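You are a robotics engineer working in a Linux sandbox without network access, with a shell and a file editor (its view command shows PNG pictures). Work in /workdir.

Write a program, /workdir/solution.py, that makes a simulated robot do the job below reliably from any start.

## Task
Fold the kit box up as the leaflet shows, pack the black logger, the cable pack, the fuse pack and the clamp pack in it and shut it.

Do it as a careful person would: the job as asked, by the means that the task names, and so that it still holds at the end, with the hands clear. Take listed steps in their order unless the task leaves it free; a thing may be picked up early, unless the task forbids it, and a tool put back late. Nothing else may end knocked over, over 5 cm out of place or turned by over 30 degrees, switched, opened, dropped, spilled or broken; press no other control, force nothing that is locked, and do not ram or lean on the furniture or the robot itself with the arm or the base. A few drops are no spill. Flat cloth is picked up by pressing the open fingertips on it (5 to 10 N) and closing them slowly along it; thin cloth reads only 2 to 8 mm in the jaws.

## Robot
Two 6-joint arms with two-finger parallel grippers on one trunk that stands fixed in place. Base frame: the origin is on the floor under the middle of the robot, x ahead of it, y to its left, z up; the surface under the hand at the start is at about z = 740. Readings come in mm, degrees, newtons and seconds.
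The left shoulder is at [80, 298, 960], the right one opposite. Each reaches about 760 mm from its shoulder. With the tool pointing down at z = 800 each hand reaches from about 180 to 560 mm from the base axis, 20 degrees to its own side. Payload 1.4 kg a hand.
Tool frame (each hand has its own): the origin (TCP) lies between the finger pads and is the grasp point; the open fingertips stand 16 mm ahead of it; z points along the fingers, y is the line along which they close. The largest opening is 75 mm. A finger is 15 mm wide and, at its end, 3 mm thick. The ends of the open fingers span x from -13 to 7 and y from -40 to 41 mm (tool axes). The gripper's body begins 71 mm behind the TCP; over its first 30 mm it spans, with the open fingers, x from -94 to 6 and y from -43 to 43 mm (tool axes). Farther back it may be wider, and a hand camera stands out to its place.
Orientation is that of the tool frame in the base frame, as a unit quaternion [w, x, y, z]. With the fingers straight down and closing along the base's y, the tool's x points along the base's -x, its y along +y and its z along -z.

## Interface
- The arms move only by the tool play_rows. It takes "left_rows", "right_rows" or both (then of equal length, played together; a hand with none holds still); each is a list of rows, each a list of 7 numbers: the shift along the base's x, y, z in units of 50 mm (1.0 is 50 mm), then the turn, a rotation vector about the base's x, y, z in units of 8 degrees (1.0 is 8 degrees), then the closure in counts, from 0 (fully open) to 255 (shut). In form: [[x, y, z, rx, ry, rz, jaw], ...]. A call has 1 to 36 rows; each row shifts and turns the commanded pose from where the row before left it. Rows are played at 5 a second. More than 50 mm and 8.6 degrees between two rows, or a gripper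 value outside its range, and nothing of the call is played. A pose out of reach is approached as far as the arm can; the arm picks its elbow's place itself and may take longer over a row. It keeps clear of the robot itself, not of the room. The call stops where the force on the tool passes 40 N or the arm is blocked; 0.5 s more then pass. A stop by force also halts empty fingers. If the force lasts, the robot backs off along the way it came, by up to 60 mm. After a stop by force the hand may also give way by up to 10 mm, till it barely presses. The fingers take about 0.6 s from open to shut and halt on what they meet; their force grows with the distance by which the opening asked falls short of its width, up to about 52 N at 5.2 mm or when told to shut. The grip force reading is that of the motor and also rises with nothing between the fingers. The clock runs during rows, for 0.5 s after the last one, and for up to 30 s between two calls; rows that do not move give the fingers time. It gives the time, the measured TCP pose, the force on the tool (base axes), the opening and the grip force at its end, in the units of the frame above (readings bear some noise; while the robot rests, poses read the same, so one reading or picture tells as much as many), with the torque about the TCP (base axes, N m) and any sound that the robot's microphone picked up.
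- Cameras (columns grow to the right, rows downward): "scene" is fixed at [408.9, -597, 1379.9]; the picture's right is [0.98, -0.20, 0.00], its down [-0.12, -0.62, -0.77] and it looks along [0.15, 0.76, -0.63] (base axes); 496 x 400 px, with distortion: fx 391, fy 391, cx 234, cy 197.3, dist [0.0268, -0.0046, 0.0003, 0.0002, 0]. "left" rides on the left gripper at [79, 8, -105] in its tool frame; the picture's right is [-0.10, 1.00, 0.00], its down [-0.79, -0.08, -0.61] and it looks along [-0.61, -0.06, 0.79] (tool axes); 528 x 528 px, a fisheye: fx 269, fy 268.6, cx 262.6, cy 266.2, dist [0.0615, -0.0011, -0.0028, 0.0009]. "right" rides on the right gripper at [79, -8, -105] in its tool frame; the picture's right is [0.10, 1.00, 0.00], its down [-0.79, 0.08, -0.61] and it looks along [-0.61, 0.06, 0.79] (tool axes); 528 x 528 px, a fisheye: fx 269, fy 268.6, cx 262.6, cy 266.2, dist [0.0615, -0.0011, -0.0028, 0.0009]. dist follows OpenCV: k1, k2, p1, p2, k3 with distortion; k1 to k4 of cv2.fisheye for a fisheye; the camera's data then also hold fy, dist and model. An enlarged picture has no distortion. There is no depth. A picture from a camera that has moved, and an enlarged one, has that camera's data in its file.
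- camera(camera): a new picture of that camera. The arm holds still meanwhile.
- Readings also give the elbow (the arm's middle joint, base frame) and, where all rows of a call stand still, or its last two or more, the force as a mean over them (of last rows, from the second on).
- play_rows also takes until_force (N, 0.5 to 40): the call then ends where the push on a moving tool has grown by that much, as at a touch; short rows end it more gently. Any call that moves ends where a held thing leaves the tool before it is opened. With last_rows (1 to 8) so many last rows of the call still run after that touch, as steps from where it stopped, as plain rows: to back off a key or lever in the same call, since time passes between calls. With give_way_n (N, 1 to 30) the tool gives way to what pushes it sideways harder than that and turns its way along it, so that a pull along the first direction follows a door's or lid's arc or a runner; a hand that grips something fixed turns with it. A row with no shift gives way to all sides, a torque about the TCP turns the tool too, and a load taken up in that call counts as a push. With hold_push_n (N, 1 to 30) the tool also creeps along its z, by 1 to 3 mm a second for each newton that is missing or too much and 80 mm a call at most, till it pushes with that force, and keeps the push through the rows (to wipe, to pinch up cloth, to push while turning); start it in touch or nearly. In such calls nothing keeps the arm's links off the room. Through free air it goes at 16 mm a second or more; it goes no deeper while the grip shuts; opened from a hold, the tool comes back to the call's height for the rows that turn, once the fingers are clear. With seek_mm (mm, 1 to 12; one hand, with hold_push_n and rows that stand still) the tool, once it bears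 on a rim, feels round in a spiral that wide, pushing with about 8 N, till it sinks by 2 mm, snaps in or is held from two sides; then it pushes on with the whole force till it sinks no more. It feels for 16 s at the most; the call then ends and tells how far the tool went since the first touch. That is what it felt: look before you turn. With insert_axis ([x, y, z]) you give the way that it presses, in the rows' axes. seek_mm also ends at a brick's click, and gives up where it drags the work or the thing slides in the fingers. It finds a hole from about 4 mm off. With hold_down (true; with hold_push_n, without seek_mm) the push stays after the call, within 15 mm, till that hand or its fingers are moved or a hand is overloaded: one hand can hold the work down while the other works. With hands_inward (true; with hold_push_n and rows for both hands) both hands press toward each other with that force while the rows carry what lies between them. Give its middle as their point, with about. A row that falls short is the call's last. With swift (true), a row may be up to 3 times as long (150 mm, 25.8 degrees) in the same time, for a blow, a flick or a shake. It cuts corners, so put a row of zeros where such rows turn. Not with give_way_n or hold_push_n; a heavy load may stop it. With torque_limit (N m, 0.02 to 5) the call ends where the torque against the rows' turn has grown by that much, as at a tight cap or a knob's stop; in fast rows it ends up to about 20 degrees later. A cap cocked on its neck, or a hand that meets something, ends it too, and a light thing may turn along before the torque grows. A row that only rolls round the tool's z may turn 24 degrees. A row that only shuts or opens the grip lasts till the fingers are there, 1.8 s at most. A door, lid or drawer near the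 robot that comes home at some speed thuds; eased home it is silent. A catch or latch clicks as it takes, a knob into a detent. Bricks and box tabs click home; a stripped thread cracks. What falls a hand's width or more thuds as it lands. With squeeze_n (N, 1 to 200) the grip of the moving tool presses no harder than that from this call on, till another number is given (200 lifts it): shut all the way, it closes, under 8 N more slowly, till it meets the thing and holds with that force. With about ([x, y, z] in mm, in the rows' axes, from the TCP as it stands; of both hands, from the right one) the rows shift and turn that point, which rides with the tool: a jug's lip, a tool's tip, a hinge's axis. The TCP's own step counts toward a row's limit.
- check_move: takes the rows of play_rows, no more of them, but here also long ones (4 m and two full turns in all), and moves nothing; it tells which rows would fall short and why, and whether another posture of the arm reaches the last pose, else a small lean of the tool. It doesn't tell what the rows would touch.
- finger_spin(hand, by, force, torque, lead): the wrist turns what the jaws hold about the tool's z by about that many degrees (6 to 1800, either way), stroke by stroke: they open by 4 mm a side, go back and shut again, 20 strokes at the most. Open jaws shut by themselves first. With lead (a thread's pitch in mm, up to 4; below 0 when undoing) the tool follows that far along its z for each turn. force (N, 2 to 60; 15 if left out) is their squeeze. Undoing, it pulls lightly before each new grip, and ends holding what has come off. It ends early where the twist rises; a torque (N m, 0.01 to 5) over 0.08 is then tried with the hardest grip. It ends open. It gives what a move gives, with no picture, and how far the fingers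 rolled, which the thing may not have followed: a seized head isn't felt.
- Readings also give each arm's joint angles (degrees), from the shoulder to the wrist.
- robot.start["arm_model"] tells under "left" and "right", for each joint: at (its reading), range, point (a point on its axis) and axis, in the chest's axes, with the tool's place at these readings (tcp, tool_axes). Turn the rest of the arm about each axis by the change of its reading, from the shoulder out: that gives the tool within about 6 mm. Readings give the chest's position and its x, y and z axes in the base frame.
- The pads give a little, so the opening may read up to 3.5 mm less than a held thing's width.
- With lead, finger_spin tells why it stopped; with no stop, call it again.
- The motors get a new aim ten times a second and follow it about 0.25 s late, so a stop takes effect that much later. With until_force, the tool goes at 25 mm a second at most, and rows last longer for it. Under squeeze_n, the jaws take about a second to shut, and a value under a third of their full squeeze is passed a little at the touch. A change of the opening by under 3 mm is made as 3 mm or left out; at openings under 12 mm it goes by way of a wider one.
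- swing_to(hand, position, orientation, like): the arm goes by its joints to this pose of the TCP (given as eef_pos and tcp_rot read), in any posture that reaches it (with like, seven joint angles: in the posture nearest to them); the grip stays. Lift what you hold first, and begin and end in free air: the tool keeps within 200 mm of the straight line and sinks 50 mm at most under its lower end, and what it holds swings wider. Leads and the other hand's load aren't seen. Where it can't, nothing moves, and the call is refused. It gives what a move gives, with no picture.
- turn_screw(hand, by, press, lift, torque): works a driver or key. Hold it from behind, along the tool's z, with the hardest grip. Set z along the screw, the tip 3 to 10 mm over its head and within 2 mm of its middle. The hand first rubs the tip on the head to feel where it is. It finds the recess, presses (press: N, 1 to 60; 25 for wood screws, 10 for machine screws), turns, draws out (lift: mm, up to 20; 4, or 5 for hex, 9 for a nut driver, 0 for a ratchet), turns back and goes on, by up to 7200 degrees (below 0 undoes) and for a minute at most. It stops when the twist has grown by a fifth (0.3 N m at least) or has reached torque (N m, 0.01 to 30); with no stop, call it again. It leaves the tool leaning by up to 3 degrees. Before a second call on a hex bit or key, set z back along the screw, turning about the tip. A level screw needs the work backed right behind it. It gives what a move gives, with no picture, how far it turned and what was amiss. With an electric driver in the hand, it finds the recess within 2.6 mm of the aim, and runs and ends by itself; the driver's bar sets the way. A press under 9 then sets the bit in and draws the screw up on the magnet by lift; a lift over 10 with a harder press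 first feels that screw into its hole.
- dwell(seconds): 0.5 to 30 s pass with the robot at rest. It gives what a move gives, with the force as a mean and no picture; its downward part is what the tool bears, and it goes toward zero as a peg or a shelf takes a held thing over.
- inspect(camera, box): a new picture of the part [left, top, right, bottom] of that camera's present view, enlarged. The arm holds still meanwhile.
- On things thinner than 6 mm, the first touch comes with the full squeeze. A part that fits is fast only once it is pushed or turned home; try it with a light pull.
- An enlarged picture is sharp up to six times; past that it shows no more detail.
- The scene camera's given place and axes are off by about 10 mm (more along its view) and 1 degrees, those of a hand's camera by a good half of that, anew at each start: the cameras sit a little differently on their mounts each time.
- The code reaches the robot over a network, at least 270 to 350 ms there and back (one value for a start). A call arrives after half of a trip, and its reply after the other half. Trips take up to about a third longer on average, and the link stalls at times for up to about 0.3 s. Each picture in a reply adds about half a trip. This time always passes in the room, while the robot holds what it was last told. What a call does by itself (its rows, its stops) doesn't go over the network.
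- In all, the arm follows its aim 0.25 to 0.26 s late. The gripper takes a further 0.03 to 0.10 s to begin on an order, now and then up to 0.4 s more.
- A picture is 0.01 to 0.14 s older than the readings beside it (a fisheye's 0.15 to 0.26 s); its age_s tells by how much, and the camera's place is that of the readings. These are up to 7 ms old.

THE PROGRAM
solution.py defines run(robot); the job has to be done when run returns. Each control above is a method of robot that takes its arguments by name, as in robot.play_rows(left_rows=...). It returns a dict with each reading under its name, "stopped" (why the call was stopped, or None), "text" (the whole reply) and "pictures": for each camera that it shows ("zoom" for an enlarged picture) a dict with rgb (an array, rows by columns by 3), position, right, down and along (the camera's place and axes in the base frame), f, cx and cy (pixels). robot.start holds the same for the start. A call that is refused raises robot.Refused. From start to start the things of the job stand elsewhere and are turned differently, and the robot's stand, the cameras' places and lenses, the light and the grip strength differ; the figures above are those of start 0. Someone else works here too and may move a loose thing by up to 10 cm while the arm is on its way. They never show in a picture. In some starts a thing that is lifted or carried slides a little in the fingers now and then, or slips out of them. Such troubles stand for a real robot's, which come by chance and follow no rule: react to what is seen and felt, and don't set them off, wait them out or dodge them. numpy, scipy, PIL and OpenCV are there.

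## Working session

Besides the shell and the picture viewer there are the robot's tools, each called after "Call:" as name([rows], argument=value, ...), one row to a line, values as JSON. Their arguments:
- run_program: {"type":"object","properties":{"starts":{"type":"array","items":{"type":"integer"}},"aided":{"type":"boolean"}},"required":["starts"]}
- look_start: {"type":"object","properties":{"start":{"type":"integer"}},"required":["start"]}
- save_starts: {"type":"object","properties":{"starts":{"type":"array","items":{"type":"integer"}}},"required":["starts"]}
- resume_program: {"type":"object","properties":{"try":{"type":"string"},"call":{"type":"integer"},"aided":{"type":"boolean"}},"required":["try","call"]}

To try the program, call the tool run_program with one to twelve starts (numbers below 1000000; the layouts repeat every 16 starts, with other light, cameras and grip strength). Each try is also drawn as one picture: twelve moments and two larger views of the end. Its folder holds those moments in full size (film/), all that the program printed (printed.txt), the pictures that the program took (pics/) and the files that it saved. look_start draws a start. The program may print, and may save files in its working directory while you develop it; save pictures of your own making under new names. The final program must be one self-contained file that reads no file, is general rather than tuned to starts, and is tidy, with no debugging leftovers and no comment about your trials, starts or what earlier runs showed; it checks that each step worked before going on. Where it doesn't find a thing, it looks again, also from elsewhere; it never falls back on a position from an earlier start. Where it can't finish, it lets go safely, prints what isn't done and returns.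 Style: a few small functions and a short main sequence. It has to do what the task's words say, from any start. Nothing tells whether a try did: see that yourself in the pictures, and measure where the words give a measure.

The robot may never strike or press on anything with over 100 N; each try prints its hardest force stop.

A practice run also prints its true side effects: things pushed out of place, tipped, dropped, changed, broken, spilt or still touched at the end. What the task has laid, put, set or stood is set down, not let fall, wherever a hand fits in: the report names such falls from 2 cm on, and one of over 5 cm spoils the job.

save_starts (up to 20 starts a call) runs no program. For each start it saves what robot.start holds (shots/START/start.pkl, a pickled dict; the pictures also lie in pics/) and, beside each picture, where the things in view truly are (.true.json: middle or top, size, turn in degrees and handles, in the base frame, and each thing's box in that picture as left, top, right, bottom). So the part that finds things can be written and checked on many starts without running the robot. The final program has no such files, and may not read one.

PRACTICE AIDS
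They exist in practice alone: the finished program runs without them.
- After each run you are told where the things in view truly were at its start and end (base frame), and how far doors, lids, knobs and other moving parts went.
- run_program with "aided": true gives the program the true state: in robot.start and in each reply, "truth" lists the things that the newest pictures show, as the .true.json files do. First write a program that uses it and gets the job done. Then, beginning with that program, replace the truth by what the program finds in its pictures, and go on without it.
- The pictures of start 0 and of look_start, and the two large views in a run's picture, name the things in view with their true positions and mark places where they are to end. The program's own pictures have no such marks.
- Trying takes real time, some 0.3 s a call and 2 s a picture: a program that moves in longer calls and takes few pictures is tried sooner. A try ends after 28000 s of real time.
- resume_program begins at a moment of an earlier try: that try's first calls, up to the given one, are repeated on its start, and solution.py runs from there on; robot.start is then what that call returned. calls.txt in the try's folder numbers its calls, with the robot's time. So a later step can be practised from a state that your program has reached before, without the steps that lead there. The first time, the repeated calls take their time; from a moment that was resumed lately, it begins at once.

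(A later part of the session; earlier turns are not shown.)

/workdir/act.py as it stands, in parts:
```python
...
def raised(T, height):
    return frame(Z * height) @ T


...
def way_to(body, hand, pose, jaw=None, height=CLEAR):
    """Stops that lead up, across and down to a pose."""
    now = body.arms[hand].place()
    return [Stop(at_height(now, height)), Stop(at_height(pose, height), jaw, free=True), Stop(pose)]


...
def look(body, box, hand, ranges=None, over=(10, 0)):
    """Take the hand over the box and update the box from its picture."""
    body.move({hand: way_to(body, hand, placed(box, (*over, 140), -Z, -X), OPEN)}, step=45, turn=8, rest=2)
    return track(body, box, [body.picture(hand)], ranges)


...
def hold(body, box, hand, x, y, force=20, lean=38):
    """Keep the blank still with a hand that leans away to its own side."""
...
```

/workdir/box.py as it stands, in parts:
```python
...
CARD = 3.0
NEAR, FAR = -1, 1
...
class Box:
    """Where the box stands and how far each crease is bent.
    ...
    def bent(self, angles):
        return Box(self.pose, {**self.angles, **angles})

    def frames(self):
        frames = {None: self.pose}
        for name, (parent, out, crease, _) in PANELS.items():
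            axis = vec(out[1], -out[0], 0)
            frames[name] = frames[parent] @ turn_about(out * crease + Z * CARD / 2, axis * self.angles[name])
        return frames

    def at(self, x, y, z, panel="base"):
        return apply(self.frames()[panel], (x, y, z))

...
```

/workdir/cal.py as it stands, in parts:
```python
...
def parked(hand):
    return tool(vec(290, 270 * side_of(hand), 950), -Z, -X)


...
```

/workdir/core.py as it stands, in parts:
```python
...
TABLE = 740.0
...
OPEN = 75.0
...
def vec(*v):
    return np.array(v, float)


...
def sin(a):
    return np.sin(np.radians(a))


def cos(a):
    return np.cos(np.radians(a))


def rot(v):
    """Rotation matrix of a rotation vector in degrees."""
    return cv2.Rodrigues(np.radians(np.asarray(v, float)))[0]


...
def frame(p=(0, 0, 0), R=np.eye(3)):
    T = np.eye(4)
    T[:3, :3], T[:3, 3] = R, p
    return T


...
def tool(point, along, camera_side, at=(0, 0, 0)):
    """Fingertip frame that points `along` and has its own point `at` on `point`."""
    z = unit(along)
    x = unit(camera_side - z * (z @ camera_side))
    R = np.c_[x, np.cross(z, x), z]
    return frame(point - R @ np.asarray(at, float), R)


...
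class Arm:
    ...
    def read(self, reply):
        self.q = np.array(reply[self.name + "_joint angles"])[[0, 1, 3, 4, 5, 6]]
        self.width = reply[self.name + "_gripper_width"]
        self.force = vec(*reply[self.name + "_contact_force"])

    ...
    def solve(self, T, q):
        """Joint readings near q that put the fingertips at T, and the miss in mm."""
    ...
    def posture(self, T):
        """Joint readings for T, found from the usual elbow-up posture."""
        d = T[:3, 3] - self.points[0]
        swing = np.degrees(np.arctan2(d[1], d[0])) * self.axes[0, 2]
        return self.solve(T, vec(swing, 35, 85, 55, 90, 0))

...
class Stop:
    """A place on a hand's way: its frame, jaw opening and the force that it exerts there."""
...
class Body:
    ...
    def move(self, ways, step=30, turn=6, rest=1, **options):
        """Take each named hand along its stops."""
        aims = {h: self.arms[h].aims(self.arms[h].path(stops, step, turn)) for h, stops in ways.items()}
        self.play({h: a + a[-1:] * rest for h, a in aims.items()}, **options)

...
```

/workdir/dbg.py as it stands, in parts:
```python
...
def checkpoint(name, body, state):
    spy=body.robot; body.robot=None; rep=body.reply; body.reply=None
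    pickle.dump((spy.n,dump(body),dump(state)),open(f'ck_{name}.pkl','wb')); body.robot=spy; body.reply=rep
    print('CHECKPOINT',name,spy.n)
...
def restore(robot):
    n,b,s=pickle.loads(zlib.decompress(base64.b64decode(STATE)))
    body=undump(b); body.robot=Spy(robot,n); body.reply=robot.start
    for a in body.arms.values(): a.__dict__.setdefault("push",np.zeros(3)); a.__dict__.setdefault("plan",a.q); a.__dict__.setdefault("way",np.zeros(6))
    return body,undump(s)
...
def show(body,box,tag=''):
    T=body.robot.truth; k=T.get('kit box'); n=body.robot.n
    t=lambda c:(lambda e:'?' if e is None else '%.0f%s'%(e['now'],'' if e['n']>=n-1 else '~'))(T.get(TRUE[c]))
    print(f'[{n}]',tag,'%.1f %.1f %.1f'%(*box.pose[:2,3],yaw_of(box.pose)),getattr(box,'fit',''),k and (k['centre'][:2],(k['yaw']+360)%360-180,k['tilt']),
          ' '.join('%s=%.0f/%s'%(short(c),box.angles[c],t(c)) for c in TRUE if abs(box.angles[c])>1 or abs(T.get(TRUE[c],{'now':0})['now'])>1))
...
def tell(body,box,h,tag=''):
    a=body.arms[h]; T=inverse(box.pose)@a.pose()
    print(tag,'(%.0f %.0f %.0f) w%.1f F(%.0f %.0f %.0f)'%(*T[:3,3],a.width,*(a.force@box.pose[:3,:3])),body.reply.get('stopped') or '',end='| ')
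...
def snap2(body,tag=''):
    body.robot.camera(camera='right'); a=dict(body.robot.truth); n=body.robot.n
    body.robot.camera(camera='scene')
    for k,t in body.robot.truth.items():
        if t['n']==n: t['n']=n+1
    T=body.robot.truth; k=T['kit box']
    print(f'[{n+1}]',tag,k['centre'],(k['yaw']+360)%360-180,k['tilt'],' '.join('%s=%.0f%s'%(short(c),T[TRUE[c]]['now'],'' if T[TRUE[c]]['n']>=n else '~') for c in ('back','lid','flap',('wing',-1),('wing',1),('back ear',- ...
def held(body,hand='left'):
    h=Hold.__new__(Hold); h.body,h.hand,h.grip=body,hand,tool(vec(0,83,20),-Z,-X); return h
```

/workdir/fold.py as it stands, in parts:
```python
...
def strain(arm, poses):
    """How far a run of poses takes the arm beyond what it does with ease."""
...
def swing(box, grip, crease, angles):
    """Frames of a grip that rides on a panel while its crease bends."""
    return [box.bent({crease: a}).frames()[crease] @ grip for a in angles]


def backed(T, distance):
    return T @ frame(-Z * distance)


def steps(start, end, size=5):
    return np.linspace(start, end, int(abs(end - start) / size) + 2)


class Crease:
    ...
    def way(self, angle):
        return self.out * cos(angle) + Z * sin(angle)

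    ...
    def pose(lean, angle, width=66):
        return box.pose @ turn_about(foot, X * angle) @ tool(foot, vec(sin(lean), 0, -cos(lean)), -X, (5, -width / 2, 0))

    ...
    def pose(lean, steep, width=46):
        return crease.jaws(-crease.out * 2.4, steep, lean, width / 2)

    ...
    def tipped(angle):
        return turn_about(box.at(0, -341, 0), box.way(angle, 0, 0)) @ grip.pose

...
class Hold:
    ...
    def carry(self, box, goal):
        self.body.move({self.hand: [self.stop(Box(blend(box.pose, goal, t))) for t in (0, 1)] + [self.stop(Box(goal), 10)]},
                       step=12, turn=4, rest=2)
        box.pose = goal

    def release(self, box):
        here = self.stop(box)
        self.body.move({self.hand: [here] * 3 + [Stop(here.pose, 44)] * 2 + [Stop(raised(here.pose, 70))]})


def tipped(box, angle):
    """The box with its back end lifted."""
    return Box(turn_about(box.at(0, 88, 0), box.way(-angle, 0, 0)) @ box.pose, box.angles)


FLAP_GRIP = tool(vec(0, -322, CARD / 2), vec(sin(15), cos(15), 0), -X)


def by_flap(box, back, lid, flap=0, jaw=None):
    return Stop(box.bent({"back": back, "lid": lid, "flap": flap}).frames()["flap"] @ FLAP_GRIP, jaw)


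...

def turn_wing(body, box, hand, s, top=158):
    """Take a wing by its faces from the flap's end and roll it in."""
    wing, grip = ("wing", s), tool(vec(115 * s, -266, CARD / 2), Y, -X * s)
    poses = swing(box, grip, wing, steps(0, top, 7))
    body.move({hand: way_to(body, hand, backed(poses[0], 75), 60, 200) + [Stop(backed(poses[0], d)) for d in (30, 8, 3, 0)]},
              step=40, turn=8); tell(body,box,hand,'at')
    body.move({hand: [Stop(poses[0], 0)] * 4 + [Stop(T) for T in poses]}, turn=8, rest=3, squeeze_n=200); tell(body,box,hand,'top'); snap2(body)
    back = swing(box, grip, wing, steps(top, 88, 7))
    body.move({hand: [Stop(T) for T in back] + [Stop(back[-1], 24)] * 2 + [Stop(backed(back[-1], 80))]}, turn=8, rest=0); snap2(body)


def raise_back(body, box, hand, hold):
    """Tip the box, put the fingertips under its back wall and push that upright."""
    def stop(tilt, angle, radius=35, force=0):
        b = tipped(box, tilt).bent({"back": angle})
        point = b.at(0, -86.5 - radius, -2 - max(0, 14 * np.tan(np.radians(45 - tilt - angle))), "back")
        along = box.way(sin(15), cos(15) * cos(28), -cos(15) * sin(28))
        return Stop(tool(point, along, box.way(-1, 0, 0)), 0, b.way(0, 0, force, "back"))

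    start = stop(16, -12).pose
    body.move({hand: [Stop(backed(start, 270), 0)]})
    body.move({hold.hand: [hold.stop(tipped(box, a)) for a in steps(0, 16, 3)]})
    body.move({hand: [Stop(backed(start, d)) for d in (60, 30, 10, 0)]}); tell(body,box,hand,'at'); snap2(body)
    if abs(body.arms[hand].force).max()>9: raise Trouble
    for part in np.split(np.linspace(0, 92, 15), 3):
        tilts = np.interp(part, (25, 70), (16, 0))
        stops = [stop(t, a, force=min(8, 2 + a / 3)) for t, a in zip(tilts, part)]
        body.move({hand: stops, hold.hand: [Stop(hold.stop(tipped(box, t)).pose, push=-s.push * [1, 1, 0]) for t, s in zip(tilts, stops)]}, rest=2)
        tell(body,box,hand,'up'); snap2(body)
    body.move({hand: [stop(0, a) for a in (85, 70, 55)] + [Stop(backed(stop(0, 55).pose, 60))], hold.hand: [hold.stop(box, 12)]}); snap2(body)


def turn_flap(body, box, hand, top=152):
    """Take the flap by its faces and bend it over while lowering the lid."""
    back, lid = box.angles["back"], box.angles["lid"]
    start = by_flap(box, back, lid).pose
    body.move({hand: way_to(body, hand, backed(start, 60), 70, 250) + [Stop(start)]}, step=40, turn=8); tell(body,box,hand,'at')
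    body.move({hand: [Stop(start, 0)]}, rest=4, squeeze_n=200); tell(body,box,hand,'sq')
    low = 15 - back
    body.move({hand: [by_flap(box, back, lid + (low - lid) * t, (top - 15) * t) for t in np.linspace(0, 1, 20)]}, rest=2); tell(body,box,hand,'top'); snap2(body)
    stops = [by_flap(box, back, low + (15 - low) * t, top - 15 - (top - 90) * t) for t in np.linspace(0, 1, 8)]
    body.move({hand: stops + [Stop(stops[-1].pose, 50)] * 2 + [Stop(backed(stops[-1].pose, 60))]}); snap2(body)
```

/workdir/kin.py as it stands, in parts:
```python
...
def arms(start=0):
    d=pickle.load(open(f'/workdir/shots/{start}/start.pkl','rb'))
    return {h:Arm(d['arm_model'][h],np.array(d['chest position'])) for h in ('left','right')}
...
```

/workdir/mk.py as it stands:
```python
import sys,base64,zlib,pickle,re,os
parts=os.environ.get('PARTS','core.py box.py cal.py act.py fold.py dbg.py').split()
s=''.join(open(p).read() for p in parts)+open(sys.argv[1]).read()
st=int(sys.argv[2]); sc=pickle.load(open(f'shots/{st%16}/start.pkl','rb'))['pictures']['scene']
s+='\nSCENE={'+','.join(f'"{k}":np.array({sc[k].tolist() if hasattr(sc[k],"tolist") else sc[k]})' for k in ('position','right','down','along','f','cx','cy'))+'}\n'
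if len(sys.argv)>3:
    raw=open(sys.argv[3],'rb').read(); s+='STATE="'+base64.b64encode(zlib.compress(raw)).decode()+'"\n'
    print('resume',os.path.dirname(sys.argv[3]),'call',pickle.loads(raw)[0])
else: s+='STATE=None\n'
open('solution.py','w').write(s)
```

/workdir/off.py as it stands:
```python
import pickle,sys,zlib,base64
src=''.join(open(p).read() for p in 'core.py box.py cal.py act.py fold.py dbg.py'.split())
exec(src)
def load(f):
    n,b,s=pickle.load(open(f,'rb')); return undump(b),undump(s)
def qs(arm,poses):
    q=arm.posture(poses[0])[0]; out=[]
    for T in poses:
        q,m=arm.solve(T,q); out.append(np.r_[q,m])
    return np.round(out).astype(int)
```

Call:
resume_program(try="072_start13", call=240, aided=true)

```text
start 13: the program ran to its end; ended at 703 s after 41 calls; force stops 0; side effects: kit box front is still touched; kit box inner is still touched; picture: runs/073_start13/film.png
truly, at the start (base frame, mm): kit box middle [443.0, 120.0, 741.0], turned -173.0 degrees; black logger middle [343.0, -296.0, 749.0], turned 59.0 degrees; kit box inside top [443.0, 119.0, 743.0], turned -173.0 degrees; cable pack middle [537.0, -328.0, 749.0], turned 2.0 degrees; fuse pack middle [352.0, 429.0, 748.0], turned 20.0 degrees; clamp pack middle [482.0, 400.0, 749.0], turned -171.0 degrees; kit box right front ear middle [315.0, 218.0, 741.0], turned to -0.0 degrees (shut 90.0, open 0.0); kit box right side middle [328.0, 107.0, 741.0], turned to 0.0 degrees (shut 90.0, open 0.0); kit box right back ear middle [341.0, -3.0, 741.0], turned to 0.0 degrees (shut 90.0, open 0.0); kit box right lid wing middle [364.0, -111.0, 741.0], turned to 0.0 degrees (shut 90.0, open 0.0); kit box front wall middle [430.0, 231.0, 741.0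], turned to -0.0 degrees (shut 90.0, open 0.0); kit box wall top middle [427.0, 258.0, 741.0], turned to -0.0 degrees (shut 90.0, open 0.0); kit box inner wall middle [423.0, 286.0, 741.0], turned to -0.0 degrees (shut 90.0, open 0.0); kit box back wall middle [456.0, 10.0, 741.0], turned to -0.0 degrees (shut 90.0, open 0.0); kit box lid middle [468.0, -96.0, 741.0], turned to 0.0 degrees (shut 90.0, open 0.0); kit box lid flap middle [480.0, -196.0, 741.0], turned to 0.0 degrees (shut 90.0, open 0.0)
truly, at the end (base frame, mm): kit box middle [403.0, 106.0, 742.0], turned 161.0 degrees; black logger middle [343.0, -296.0, 749.0], turned 59.0 degrees; kit box inside top [402.0, 105.0, 744.0], turned 161.0 degrees; cable pack middle [537.0, -328.0, 749.0], turned 2.0 degrees; fuse pack middle [352.0, 429.0, 748.0], turned 20.0 degrees; clamp pack middle [482.0, 400.0, 749.0], turned -171.0 degrees; kit box inner wall middle [429.0, 182.0, 766.0], turned to 89.5 degrees (shut 90.0, open 0.0); kit box front wall middle [431.0, 189.0, 766.0], turned to 89.5 degrees (shut 90.0, open 0.0); kit box wall top middle [430.0, 186.0, 790.0], turned to 91.0 degrees (shut 90.0, open 0.0); kit box right front ear middle [371.0, 206.0, 766.0], turned to 89.6 degrees (shut 90.0, open 0.0); kit box right side middle [316.0, 136.0, 767.0], turned to 89.7 degrees (shut 90.0, open 0.0); kit box left side middle [489.0, 77.0, 767.0], turned to 89.4 degrees (shut 90.0, open 0.0); kit box right back ear middle [315.0, 49.0, 768.0], turned to 90.9 degrees (shut 90.0, open 0.0); kit box lid flap middle [332.0, -99.0, 920.0], turned to 1.2 degrees (shut 90.0, open 0.0); kit box left back ear middle [436.0, 6.0, 768.0], turned to 86.8 degrees (shut 90.0, open 0.0); kit box back wall middle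 [367.0, 2.0, 750.0], turned to 16.2 degrees (shut 90.0, open 0.0)
truly, parts that move: kit box right front ear turns from 90 (shut) to 0 (open) degrees: -0 at the start, -0 to 166.7 on the way, 89.6 at the end; kit box right side turns from 90 (shut) to 0 (open) degrees: 0 at the start, 0 to 90.5 on the way, 89.7 at the end; kit box right back ear turns from 90 (shut) to 0 (open) degrees: 0 at the start, -1.2 to 166.8 on the way, 90.9 at the end; kit box right lid wing turns from 90 (shut) to 0 (open) degrees: 0 at the start, 0 to 0.3 on the way, 0.3 at the end; kit box front wall turns from 90 (shut) to 0 (open) degrees: -0 at the start, -0 to 90.6 on the way, 89.5 at the end; kit box wall top turns from 90 (shut) to 0 (open) degrees: -0 at the start, -0 to 97.1 on the way, 91 at the end; kit box inner wall turns from 90 (shut) to 0 (open) degrees: -0 at the start, -0 to 103.7 on the way, 89.5 at the end; kit box back wall turns from 90 (shut) to 0 (open) degrees: -0 at the start, -1.5 to 41.9 on the way, 16.2 at the end
seat (-3 83 49) w69.9 F(-3 -2 25) | [243]  ([401.0, 90.0, 742.0], -6.0, 0) front=89 top=90 inner=89 s-=90 fe-=90 be-=91 s+=89 fe+=90 be+=87
[246]  396.3 93.7 -5.5 (157, 200) ([401.0, 90.0], -6.0, 0) front=87/89 top=87/90 inner=90/89 s-=90/90 fe-=90/90 be-=86/91 s+=90/89 fe+=90/90 be+=90/87
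[250]  ([403.0, 97.0, 773.0], -6.0, 21) front=90 top=91 inner=90 s-=90 fe-=90 be-=91 s+=89 fe+=90 be+=87
at (-3 -295 147) w72.0 F(3 -1 -0) | [252]  ([403.0, 97.0, 773.0], -6.0, 21) front=90 top=91 inner=90 s-=90 fe-=90 be-=91~ s+=89 fe+=90 be+=87~
sq (-2 -297 143) w2.1 F(-0 -1 2) | [255]  ([403.0, 95.0, 741.0], -6.0, 0) front=90 top=91 inner=90 lid=16 flap=5 s-=90 fe-=90 be-=91~ s+=89 fe+=90 be+=87~
[260]  [403.0, 94.0, 741.0] -5.0 0 back=0~ lid=43 flap=2 w-=0~ be-=91 be+=87
CHECKPOINT lid 260
at (-1 -114 35) w0.0 F(-1 -1 3) | [265]  [401.0, 95.0, 764.0] -6.0 15 back=-2 lid=41 flap=1~ w-=0~ be-=91 be+=87
up (4 -104 80) w0.0 F(-1 -4 -6) | [268]  [402.0, 90.0, 773.0] -6.0 20 back=17 lid=41 flap=1~ w-=0~ be-=91 be+=87
up (-1 -104 44) w0.0 F(-1 -8 -0) | [271]  [401.0, 84.0, 760.0] -7.0 9 back=32 lid=44 flap=1~ w-=0~ be-=91 be+=87
up (-3 -95 26) w0.0 F(-1 -9 -2) | [274]  [402.0, 84.0, 755.0] -8.0 5 back=42 lid=49 flap=1~ w-=0~ be-=91 be+=87
[277]  [399.0, 83.0, 745.0] -7.0 2 back=18 lid=42 flap=1~ w-=0 be-=91 be+=87
[281]  [403.0, 106.0, 742.0] -19.0 1 back=16 lid=42~ flap=1 w-=0~ be-=91 be+=87
CHECKPOINT back 281
```

```bash
cd /workdir && python3 - <<'EOF'
s=open('fold.py').read()
i=s.index('def raise_back'); j=s.index('def turn_flap')
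s=s[:i]+'''def raise_back(body, box, hand, hold):
    """Tip the box, lay the fingers under its back wall and push that upright by its top corner."""
    def stop(tilt, angle, force=0):
        wall = tipped(box, tilt).bent({"back": angle})
        steep = np.interp(tilt + angle, (16, 100), (27, 92))
        along = box.way(sin(15), cos(15) * cos(steep), -cos(15) * sin(steep))
        return Stop(tool(wall.at(0, -136, -10, "back"), along, box.way(-1, 0, 0), (0, 0, -24)), 0, wall.way(0, 0, force, "back"))

    start = stop(16, -10).pose
    body.move({hand: [Stop(backed(start, 270), 0)]})
    body.move({hold.hand: [hold.stop(tipped(box, a)) for a in steps(0, 16, 3)]})
    body.move({hand: [Stop(backed(start, d)) for d in (60, 30, 10, 0)]}); tell(body,box,hand,'at')
    for part in np.split(np.linspace(0, 100, 15), 3):
        tilts = np.interp(part, (10, 55), (16, 0))
        stops = [stop(t, a, min(6, 2 + a / 3)) for t, a in zip(tilts, part)]
        body.move({hand: stops, hold.hand: [Stop(hold.stop(tipped(box, t)).pose, push=-s.push * [0.5, 0.5, 0] - Z * 4) for t, s in zip(tilts, stops)]}, rest=2)
        tell(body,box,hand,'up'); snap2(body)
    body.move({hand: [stop(0, a) for a in (85, 70, 55, 40, 30)] + [Stop(backed(stop(0, 30).pose, 130))], hold.hand: [hold.stop(box, 12)]}); snap2(body)


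'''+s[j:]
open('fold.py','w').write(s)
EOF
cat > e44.py <<'EOF'
def run(robot):
    body,box=restore(robot); L,R=body.arms['left'],body.arms['right']; hold=held(body)
    raise_back(body,box,'right',hold)
    body.move({'right':[Stop(raised(parked('right'),40),OPEN,free=True)]})
    hold.carry(box,frame((400,120,TABLE),rot(Z*-20))); snap2(body)
    box.angles.update(back=45,lid=38)
    checkpoint('back',body,box)
    if body.robot.truth['back wall']['now']<35: return
    for s in (NEAR,FAR):
        print(qs(R,swing(box,tool(vec(115*s,-266,1.5),Y,-X*s),('wing',s),(80,0,80,160))).tolist())
EOF
cat >> dbg.py <<'EOF'
def qs(arm,poses):
    q=arm.posture(poses[0])[0]; out=[]
    for T in poses:
        q,m=arm.solve(T,q); out.append(np.r_[q,m])
    return np.round(out).astype(int)
EOF
python3 mk.py e44.py 13 runs/073_start13/ck_lid.pkl
```

```text
resume runs/073_start13 call 260
```

Call:
resume_program(try="073_start13", call=260, aided=true)

```text
start 13: the program ran to its end; ended at 703 s after 19 calls; force stops 0; side effects: kit box front is still touched; kit box inner is still touched; picture: runs/074_start13/film.png
truly, at the start (base frame, mm): kit box middle [443.0, 120.0, 741.0], turned -173.0 degrees; black logger middle [343.0, -296.0, 749.0], turned 59.0 degrees; kit box inside top [443.0, 119.0, 743.0], turned -173.0 degrees; cable pack middle [537.0, -328.0, 749.0], turned 2.0 degrees; fuse pack middle [352.0, 429.0, 748.0], turned 20.0 degrees; clamp pack middle [482.0, 400.0, 749.0], turned -171.0 degrees; kit box right front ear middle [315.0, 218.0, 741.0], turned to -0.0 degrees (shut 90.0, open 0.0); kit box right side middle [328.0, 107.0, 741.0], turned to 0.0 degrees (shut 90.0, open 0.0); kit box right back ear middle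 [341.0, -3.0, 741.0], turned to 0.0 degrees (shut 90.0, open 0.0); kit box right lid wing middle [364.0, -111.0, 741.0], turned to 0.0 degrees (shut 90.0, open 0.0); kit box front wall middle [430.0, 231.0, 741.0], turned to -0.0 degrees (shut 90.0, open 0.0); kit box wall top middle [427.0, 258.0, 741.0], turned to -0.0 degrees (shut 90.0, open 0.0); kit box inner wall middle [423.0, 286.0, 741.0], turned to -0.0 degrees (shut 90.0, open 0.0); kit box back wall middle [456.0, 10.0, 741.0], turned to -0.0 degrees (shut 90.0, open 0.0); kit box lid middle [468.0, -96.0, 741.0], turned to 0.0 degrees (shut 90.0, open 0.0); kit box lid flap middle [480.0, -196.0, 741.0], turned to 0.0 degrees (shut 90.0, open 0.0)
truly, at the end (base frame, mm): kit box middle [406.0, 112.0, 741.0], turned 161.0 degrees; black logger middle [343.0, -296.0, 749.0], turned 59.0 degrees; kit box inside top [406.0, 110.0, 743.0], turned 161.0 degrees; cable pack middle [537.0, -328.0, 749.0], turned 2.0 degrees; fuse pack middle [352.0, 429.0, 748.0], turned 20.0 degrees; clamp pack middle [482.0, 400.0, 749.0], turned -171.0 degrees; kit box inner wall middle [432.0, 188.0, 766.0], turned to 90.8 degrees (shut 90.0, open 0.0); kit box front wall middle [434.0, 194.0, 766.0], turned to 89.8 degrees (shut 90.0, open 0.0); kit box wall top middle [433.0, 190.0, 791.0], turned to 89.8 degrees (shut 90.0, open 0.0); kit box right front ear middle [374.0, 210.0, 766.0], turned to 89.6 degrees (shut 90.0, open 0.0); kit box right side middle [319.0, 141.0, 766.0], turned to 89.7 degrees (shut 90.0, open 0.0); kit box left side middle [493.0, 82.0, 766.0], turned to 89.3 degrees (shut 90.0, open 0.0); kit box right back ear middle [319.0, 54.0, 766.0], turned to 91.0 degrees (shut 90.0, open 0.0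); kit box left back ear middle [440.0, 11.0, 766.0], turned to 87.2 degrees (shut 90.0, open 0.0); kit box back wall middle [373.0, 13.0, 759.0], turned to 44.6 degrees (shut 90.0, open 0.0); kit box lid middle [370.0, 4.0, 857.0], turned to 51.1 degrees (shut 90.0, open 0.0)
truly, parts that move: kit box right front ear turns from 90 (shut) to 0 (open) degrees: -0 at the start, -0 to 90 on the way, 89.6 at the end; kit box right side turns from 90 (shut) to 0 (open) degrees: 0 at the start, 0 to 89.8 on the way, 89.7 at the end; kit box right back ear turns from 90 (shut) to 0 (open) degrees: 0 at the start, 0 to 91.1 on the way, 91 at the end; kit box right lid wing turns from 90 (shut) to 0 (open) degrees: 0 at the start, 0 to 0.3 on the way, 0.3 at the end; kit box front wall turns from 90 (shut) to 0 (open) degrees: -0 at the start, -0 to 90.5 on the way, 89.8 at the end; kit box wall top turns from 90 (shut) to 0 (open) degrees: -0 at the start, -0 to 90.9 on the way, 89.8 at the end; kit box inner wall turns from 90 (shut) to 0 (open) degrees: -0 at the start, -0 to 98.6 on the way, 90.8 at the end; kit box back wall turns from 90 (shut) to 0 (open) degrees: -0 at the start, -1.8 to 90.5 on the way, 44.6 at the end
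at (4 -109 32) w0.0 F(-1 -1 2) | up (10 -110 43) w0.0 F(-0 -4 0) | [266]  [403.0, 94.0, 760.0] -6.0 12 back=14 lid=45 flap=1~ w-=0~ be-=91 be+=87
up (10 -94 33) w0.0 F(-0 -3 -3) | [269]  [404.0, 95.0, 744.0] -6.0 2 back=64 lid=48 flap=1~ w-=0~ be-=91 be+=88
up (8 -86 33) w0.0 F(-3 -8 2) | [272]  [404.0, 94.0, 741.0] -6.0 0 back=90 lid=43 flap=1~ w-=0~ be-=91 be+=90
[275]  [404.0, 94.0, 741.0] -6.0 0 back=45 lid=51 flap=1~ w-=0 be-=91 be+=90~
[279]  [406.0, 112.0, 741.0] -19.0 0 back=45 lid=51 flap=1~ w-=0~ be-=91 be+=87
CHECKPOINT back 279
[[59, 34, 72, 67, 89, -17, 0], [67, 17, 99, 57, 90, -90, 0], [59, 34, 72, 67, 89, -17, 0], [47, 29, 81, 63, 87, 51, 0]]
[[36, 59, 28, 86, 86, -20, 3], [26, 53, 42, 80, 85, 50, 0], [36, 59, 28, 86, 86, -20, 3], [42, 33, 75, 66, 87, -94, 0]]
```

```bash
cd /workdir; cat > a19.py <<'EOF'
from off import *
body,box=load('runs/074_start13/ck_back.pkl'); L,R=body.arms['left'],body.arms['right']
res=[]
for lw in (45,30):
 for x in (350,375,400):
  for y in (40,70,100,130):
   for yaw in (-10,-20,-30):
    b=Box(frame((x,y,TABLE),rot(Z*yaw)),box.angles).bent(dict(back=45,lid=lw))
    st=[]
    for s in (NEAR,FAR):
      g=tool(vec(121*s,-268,1.5),Y,-X*s)
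      st.append(strain(R,swing(b,g,('wing',s),(80,0,80,120,165))+[backed(swing(b,g,('wing',s),(0,))[0],75)]))
    fl=strain(R,[by_flap(b,45,45).pose,by_flap(b,45,5,70).pose,by_flap(b,45,-25,130).pose])
    lh=strain(L,[b.pose@tool(vec(0,83,20),-Z,-X)])
    res.append((int(max(st)),int(fl),int(lh),lw,x,y,yaw))
res.sort(); print(res[:30])
EOF
python3 a19.py
```

```text
[(0, 11, 0, 30, 350, 40, -20), (0, 13, 0, 30, 375, 40, -20), (0, 15, 0, 30, 400, 40, -20), (0, 18, 0, 30, 350, 100, -10), (0, 19, 0, 30, 350, 40, -30), (0, 19, 0, 30, 350, 70, -20), (0, 21, 0, 30, 375, 70, -20), (0, 22, 0, 30, 375, 40, -30), (0, 23, 0, 30, 400, 70, -20), (0, 25, 0, 30, 400, 40, -30), (0, 27, 0, 30, 350, 70, -30), (0, 27, 0, 30, 350, 100, -20), (0, 29, 0, 30, 375, 100, -20), (0, 30, 0, 30, 375, 70, -30), (0, 31, 0, 30, 400, 100, -20), (0, 32, 0, 30, 400, 70, -30), (0, 35, 0, 30, 350, 100, -30), (0, 35, 0, 30, 350, 130, -20), (0, 37, 0, 30, 375, 100, -30), (0, 37, 0, 30, 375, 130, -20), (0, 40, 0, 30, 400, 100, -30), (0, 43, 0, 30, 350, 130, -30), (0, 45, 0, 30, 375, 130, -30), (0, 47, 0, 30, 400, 130, -30), (1, 10, 0, 30, 350, 70, -10), (2, 39, 0, 30, 400, 130, -20), (3, 19, 0, 45, 350, 40, -30), (5, 26, 0, 30, 350, 130, -10), (5, 27, 0, 45, 350, 70, -30), (7, 22, 0, 45, 375, 40, -30)]
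```

```bash
cd /workdir && python3 - <<'EOF'
s=open('fold.py').read()
i=s.index('def turn_wing'); j=s.index('def raise_back')
s=s[:i]+'''def turn_wing(body, box, hand, s, top=166):
    """Take a wing by its faces from the flap's end and roll it in."""
    wing, grip = ("wing", s), tool(vec(119 * s, -268, CARD / 2), Y, -X * s)

    def pose(angle, lid=33):
        return box.bent({"lid": lid, wing: angle}).frames()[wing] @ grip

    start = pose(0, box.angles["lid"])
    body.move({hand: way_to(body, hand, backed(start, 80), OPEN, 270) + [Stop(backed(start, d)) for d in (30, 8, 3, 0)]},
              step=40, turn=8); tell(body,box,hand,'at')
    body.move({hand: [Stop(start, 0)]}, rest=4, squeeze_n=200); tell(body,box,hand,'sq')
    body.move({hand: [Stop(pose(a)) for a in steps(10, top, 7)]}, turn=8, rest=3); tell(body,box,hand,'top'); snap2(body)
    end = pose(88, 42)
    body.move({hand: [Stop(pose(a)) for a in steps(top, 100, 7)] + [Stop(end)] + [Stop(end, 24)] * 2 + [Stop(backed(end, 90))]}, turn=8, rest=0); snap2(body)
    box.angles.update({"lid": 45, wing: 88})


'''+s[j:]
s=s.replace('''FLAP_GRIP = tool(vec(0, -322, CARD / 2), vec(sin(15), cos(15), 0), -X)


def by_flap(box, back, lid, flap=0, jaw=None):
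    return Stop(box.bent({"back": back, "lid": lid, "flap": flap}).frames()["flap"] @ FLAP_GRIP, jaw)
''','''def by_flap(box, back, lid, flap=0, lean=15):
    grip = tool(vec(0, -320, CARD / 2), vec(sin(lean), cos(lean), 0), -X)
    return Stop(box.bent({"back": back, "lid": lid, "flap": flap}).frames()["flap"] @ grip)
''')
i=s.index('def turn_flap')
s=s[:i]+'''def turn_flap(body, box, hand, top=140):
    """Take the flap by its faces and bend it over while lowering the lid."""
    back, lid = box.angles["back"], box.angles["lid"]
    low = 12 - back
    start = by_flap(box, back, lid, 0, 32).pose
    body.move({hand: way_to(body, hand, backed(start, 60), OPEN, 290) + [Stop(start)]}, step=40, turn=8); tell(body,box,hand,'at')
    body.move({hand: [Stop(start, 0)]}, rest=4, squeeze_n=200); tell(body,box,hand,'sq')
    body.move({hand: [by_flap(box, back, lid + (low - lid) * t, top * t, 32) for t in np.linspace(0, 1, 22)]}, rest=2); tell(body,box,hand,'top'); snap2(body)
    stops = [by_flap(box, back, low + (25 - low) * t, top + (75 - top) * t, 32) for t in np.linspace(0, 1, 9)]
    body.move({hand: stops + [Stop(stops[-1].pose, 60)] * 2 + [Stop(backed(stops[-1].pose, 60))]}); snap2(body)
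'''
open('fold.py','w').write(s)
EOF
cat > e45.py <<'EOF'
def run(robot):
    body,box=restore(robot); L,R=body.arms['left'],body.arms['right']; hold=held(body)
    box.angles.update(back=45,lid=50)
    hold.carry(box,frame((385,70,TABLE),rot(Z*-20)))
    for s in (FAR,NEAR): turn_wing(body,box,'right',s)
    checkpoint('wings',body,box)
    turn_flap(body,box,'right')
    body.move({'right':way_to(body,'right',raised(parked('right'),40),OPEN,290)})
    hold.carry(box,frame((400,70,TABLE),rot(Z*0))); snap2(body)
    hold.release(box)
    box.angles.update(back=40,lid=25,flap=75)
    look(body,box,'left',{'back':(20,55),'lid':(0,55),'flap':(50,95)},over=(10,30)); show(body,box)
    checkpoint('flap',body,box)
EOF
python3 mk.py e45.py 13 runs/074_start13/ck_back.pkl
```

```text
resume runs/074_start13 call 279
```

Call:
resume_program(try="074_start13", call=279, aided=true)

```text
start 13: the program crashed; ended at 746 s after 17 calls; force stops 0; side effects: kit box front is still touched; kit box inner is still touched; kit box right dust is still touched; picture: runs/075_start13/film.png
truly, at the start (base frame, mm): kit box middle [443.0, 120.0, 741.0], turned -173.0 degrees; black logger middle [343.0, -296.0, 749.0], turned 59.0 degrees; kit box inside top [443.0, 119.0, 743.0], turned -173.0 degrees; cable pack middle [537.0, -328.0, 749.0], turned 2.0 degrees; fuse pack middle [352.0, 429.0, 748.0], turned 20.0 degrees; clamp pack middle [482.0, 400.0, 749.0], turned -171.0 degrees; kit box right front ear middle [315.0, 218.0, 741.0], turned to -0.0 degrees (shut 90.0, open 0.0); kit box right side middle [328.0, 107.0, 741.0], turned to 0.0 degrees (shut 90.0, open 0.0); kit box right back ear middle [341.0, -3.0, 741.0], turned to 0.0 degrees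 (shut 90.0, open 0.0); kit box right lid wing middle [364.0, -111.0, 741.0], turned to 0.0 degrees (shut 90.0, open 0.0); kit box front wall middle [430.0, 231.0, 741.0], turned to -0.0 degrees (shut 90.0, open 0.0); kit box wall top middle [427.0, 258.0, 741.0], turned to -0.0 degrees (shut 90.0, open 0.0); kit box inner wall middle [423.0, 286.0, 741.0], turned to -0.0 degrees (shut 90.0, open 0.0); kit box back wall middle [456.0, 10.0, 741.0], turned to -0.0 degrees (shut 90.0, open 0.0); kit box lid middle [468.0, -96.0, 741.0], turned to 0.0 degrees (shut 90.0, open 0.0); kit box lid flap middle [480.0, -196.0, 741.0], turned to 0.0 degrees (shut 90.0, open 0.0)
truly, at the end (base frame, mm): kit box middle [386.0, 64.0, 742.0], turned 158.0 degrees; black logger middle [343.0, -296.0, 749.0], turned 59.0 degrees; kit box inside top [386.0, 62.0, 744.0], turned 158.0 degrees; cable pack middle [537.0, -328.0, 749.0], turned 2.0 degrees; fuse pack middle [352.0, 429.0, 748.0], turned 20.0 degrees; clamp pack middle [482.0, 400.0, 749.0], turned -171.0 degrees; kit box inner wall middle [416.0, 138.0, 766.0], turned to 90.5 degrees (shut 90.0, open 0.0); kit box front wall middle [418.0, 145.0, 766.0], turned to 89.6 degrees (shut 90.0, open 0.0); kit box wall top middle [417.0, 142.0, 791.0], turned to 90.1 degrees (shut 90.0, open 0.0); kit box right lid wing middle [264.0, -11.0, 862.0], turned to 91.9 degrees (shut 90.0, open 0.0); kit box right front ear middle [359.0, 164.0, 766.0], turned to 89.6 degrees (shut 90.0, open 0.0); kit box lid flap middle [332.0, -74.0, 956.0], turned to -7.8 degrees (shut 90.0, open 0.0); kit box lid middle [337.0, -60.0, 856.0], turned to 41.9 degrees (shut 90.0, open 0.0); kit box right side middle [301.0, 98.0, 767.0], turned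 to 89.6 degrees (shut 90.0, open 0.0); kit box left side middle [472.0, 30.0, 767.0], turned to 89.3 degrees (shut 90.0, open 0.0); kit box right back ear middle [296.0, 10.0, 767.0], turned to 90.9 degrees (shut 90.0, open 0.0)
truly, parts that move: kit box right front ear turns from 90 (shut) to 0 (open) degrees: -0 at the start, -0 to 90 on the way, 89.6 at the end; kit box right side turns from 90 (shut) to 0 (open) degrees: 0 at the start, 0 to 89.8 on the way, 89.6 at the end; kit box right back ear turns from 90 (shut) to 0 (open) degrees: 0 at the start, 0 to 91 on the way, 90.9 at the end; kit box right lid wing turns from 90 (shut) to 0 (open) degrees: 0 at the start, 0 to 155.2 on the way, 91.9 at the end; kit box front wall turns from 90 (shut) to 0 (open) degrees: -0 at the start, -0 to 90.5 on the way, 89.6 at the end; kit box wall top turns from 90 (shut) to 0 (open) degrees: -0 at the start, -0 to 90.9 on the way, 90.1 at the end; kit box inner wall turns from 90 (shut) to 0 (open) degrees: -0 at the start, -0 to 90.8 on the way, 90.5 at the end; kit box back wall turns from 90 (shut) to 0 (open) degrees: -0 at the start, -1.5 to 90.5 on the way, 44.2 at the end
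at (114 -113 165) w75.0 F(-3 -4 -1) | sq (114 -115 165) w2.0 F(-6 -5 0) | top (67 -148 167) w3.4 F(4 3 -1) | [285]  [388.0, 64.0, 743.0] -20.0 1 back=44~ lid=33 flap=-17 w+=151 be-=91~ be+=87
[288]  [389.0, 64.0, 741.0] -20.0 0 back=44~ lid=39 flap=-6 w+=85 be-=91 be+=87~
at (-120 -122 166) w75.0 F(0 -0 2) | sq (-119 -122 170) w2.0 F(-1 1 -3) | top (-60 -140 169) w2.4 F(0 3 -1) | [293]  [385.0, 65.0, 744.0] -22.0 2 back=44~ lid=34 flap=-20 w-=155 w+=85 be-=91~ be+=87~
TEXT 294 ['right hand out of reach, approached as far as the arm can: row 15 (row 15: the arm would meet the other arm; short by 10.0 mm and '] []
Traceback (most recent call last):
  File "solution.py", line 1155, in run
    for s in (FAR,NEAR): turn_wing(body,box,'right',s)
                         ~~~~~~~~~^^^^^^^^^^^^^^^^^^^^
  File "solution.py", line 1007, in turn_wing
    body.move({hand: [Stop(pose(a)) for a in steps(top, 100, 7)] + [Stop(end)] + [Stop(end, 24)] * 2 + [Stop(backed(end, 90))]}, turn=8, rest=0); snap2(body)
    ~~~~~~~~~^^^^^^^^^^^^^^^^^^^^^^^^^^^^^^^^^^^^^^^^^^^^^^^^^^^^^^^^^^^^^^^^^^^^^^^^^^^^^^^^^^^^^^^^^^^^^^^^^^^^^^^^^^^^^^^^^^^^^^^^^^^^^^^^^^^
  File "solution.py", line 274, in move
    self.play({h: a + a[-1:] * rest for h, a in aims.items()}, **options)
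    ~~~~~~~~~^^^^^^^^^^^^^^^^^^^^^^^^^^^^^^^^^^^^^^^^^^^^^^^^^^^^^^^^^^^^
  File "solution.py", line 269, in play
    raise Trouble(why)
<run_path>.Trouble: a pose was out of reach
```

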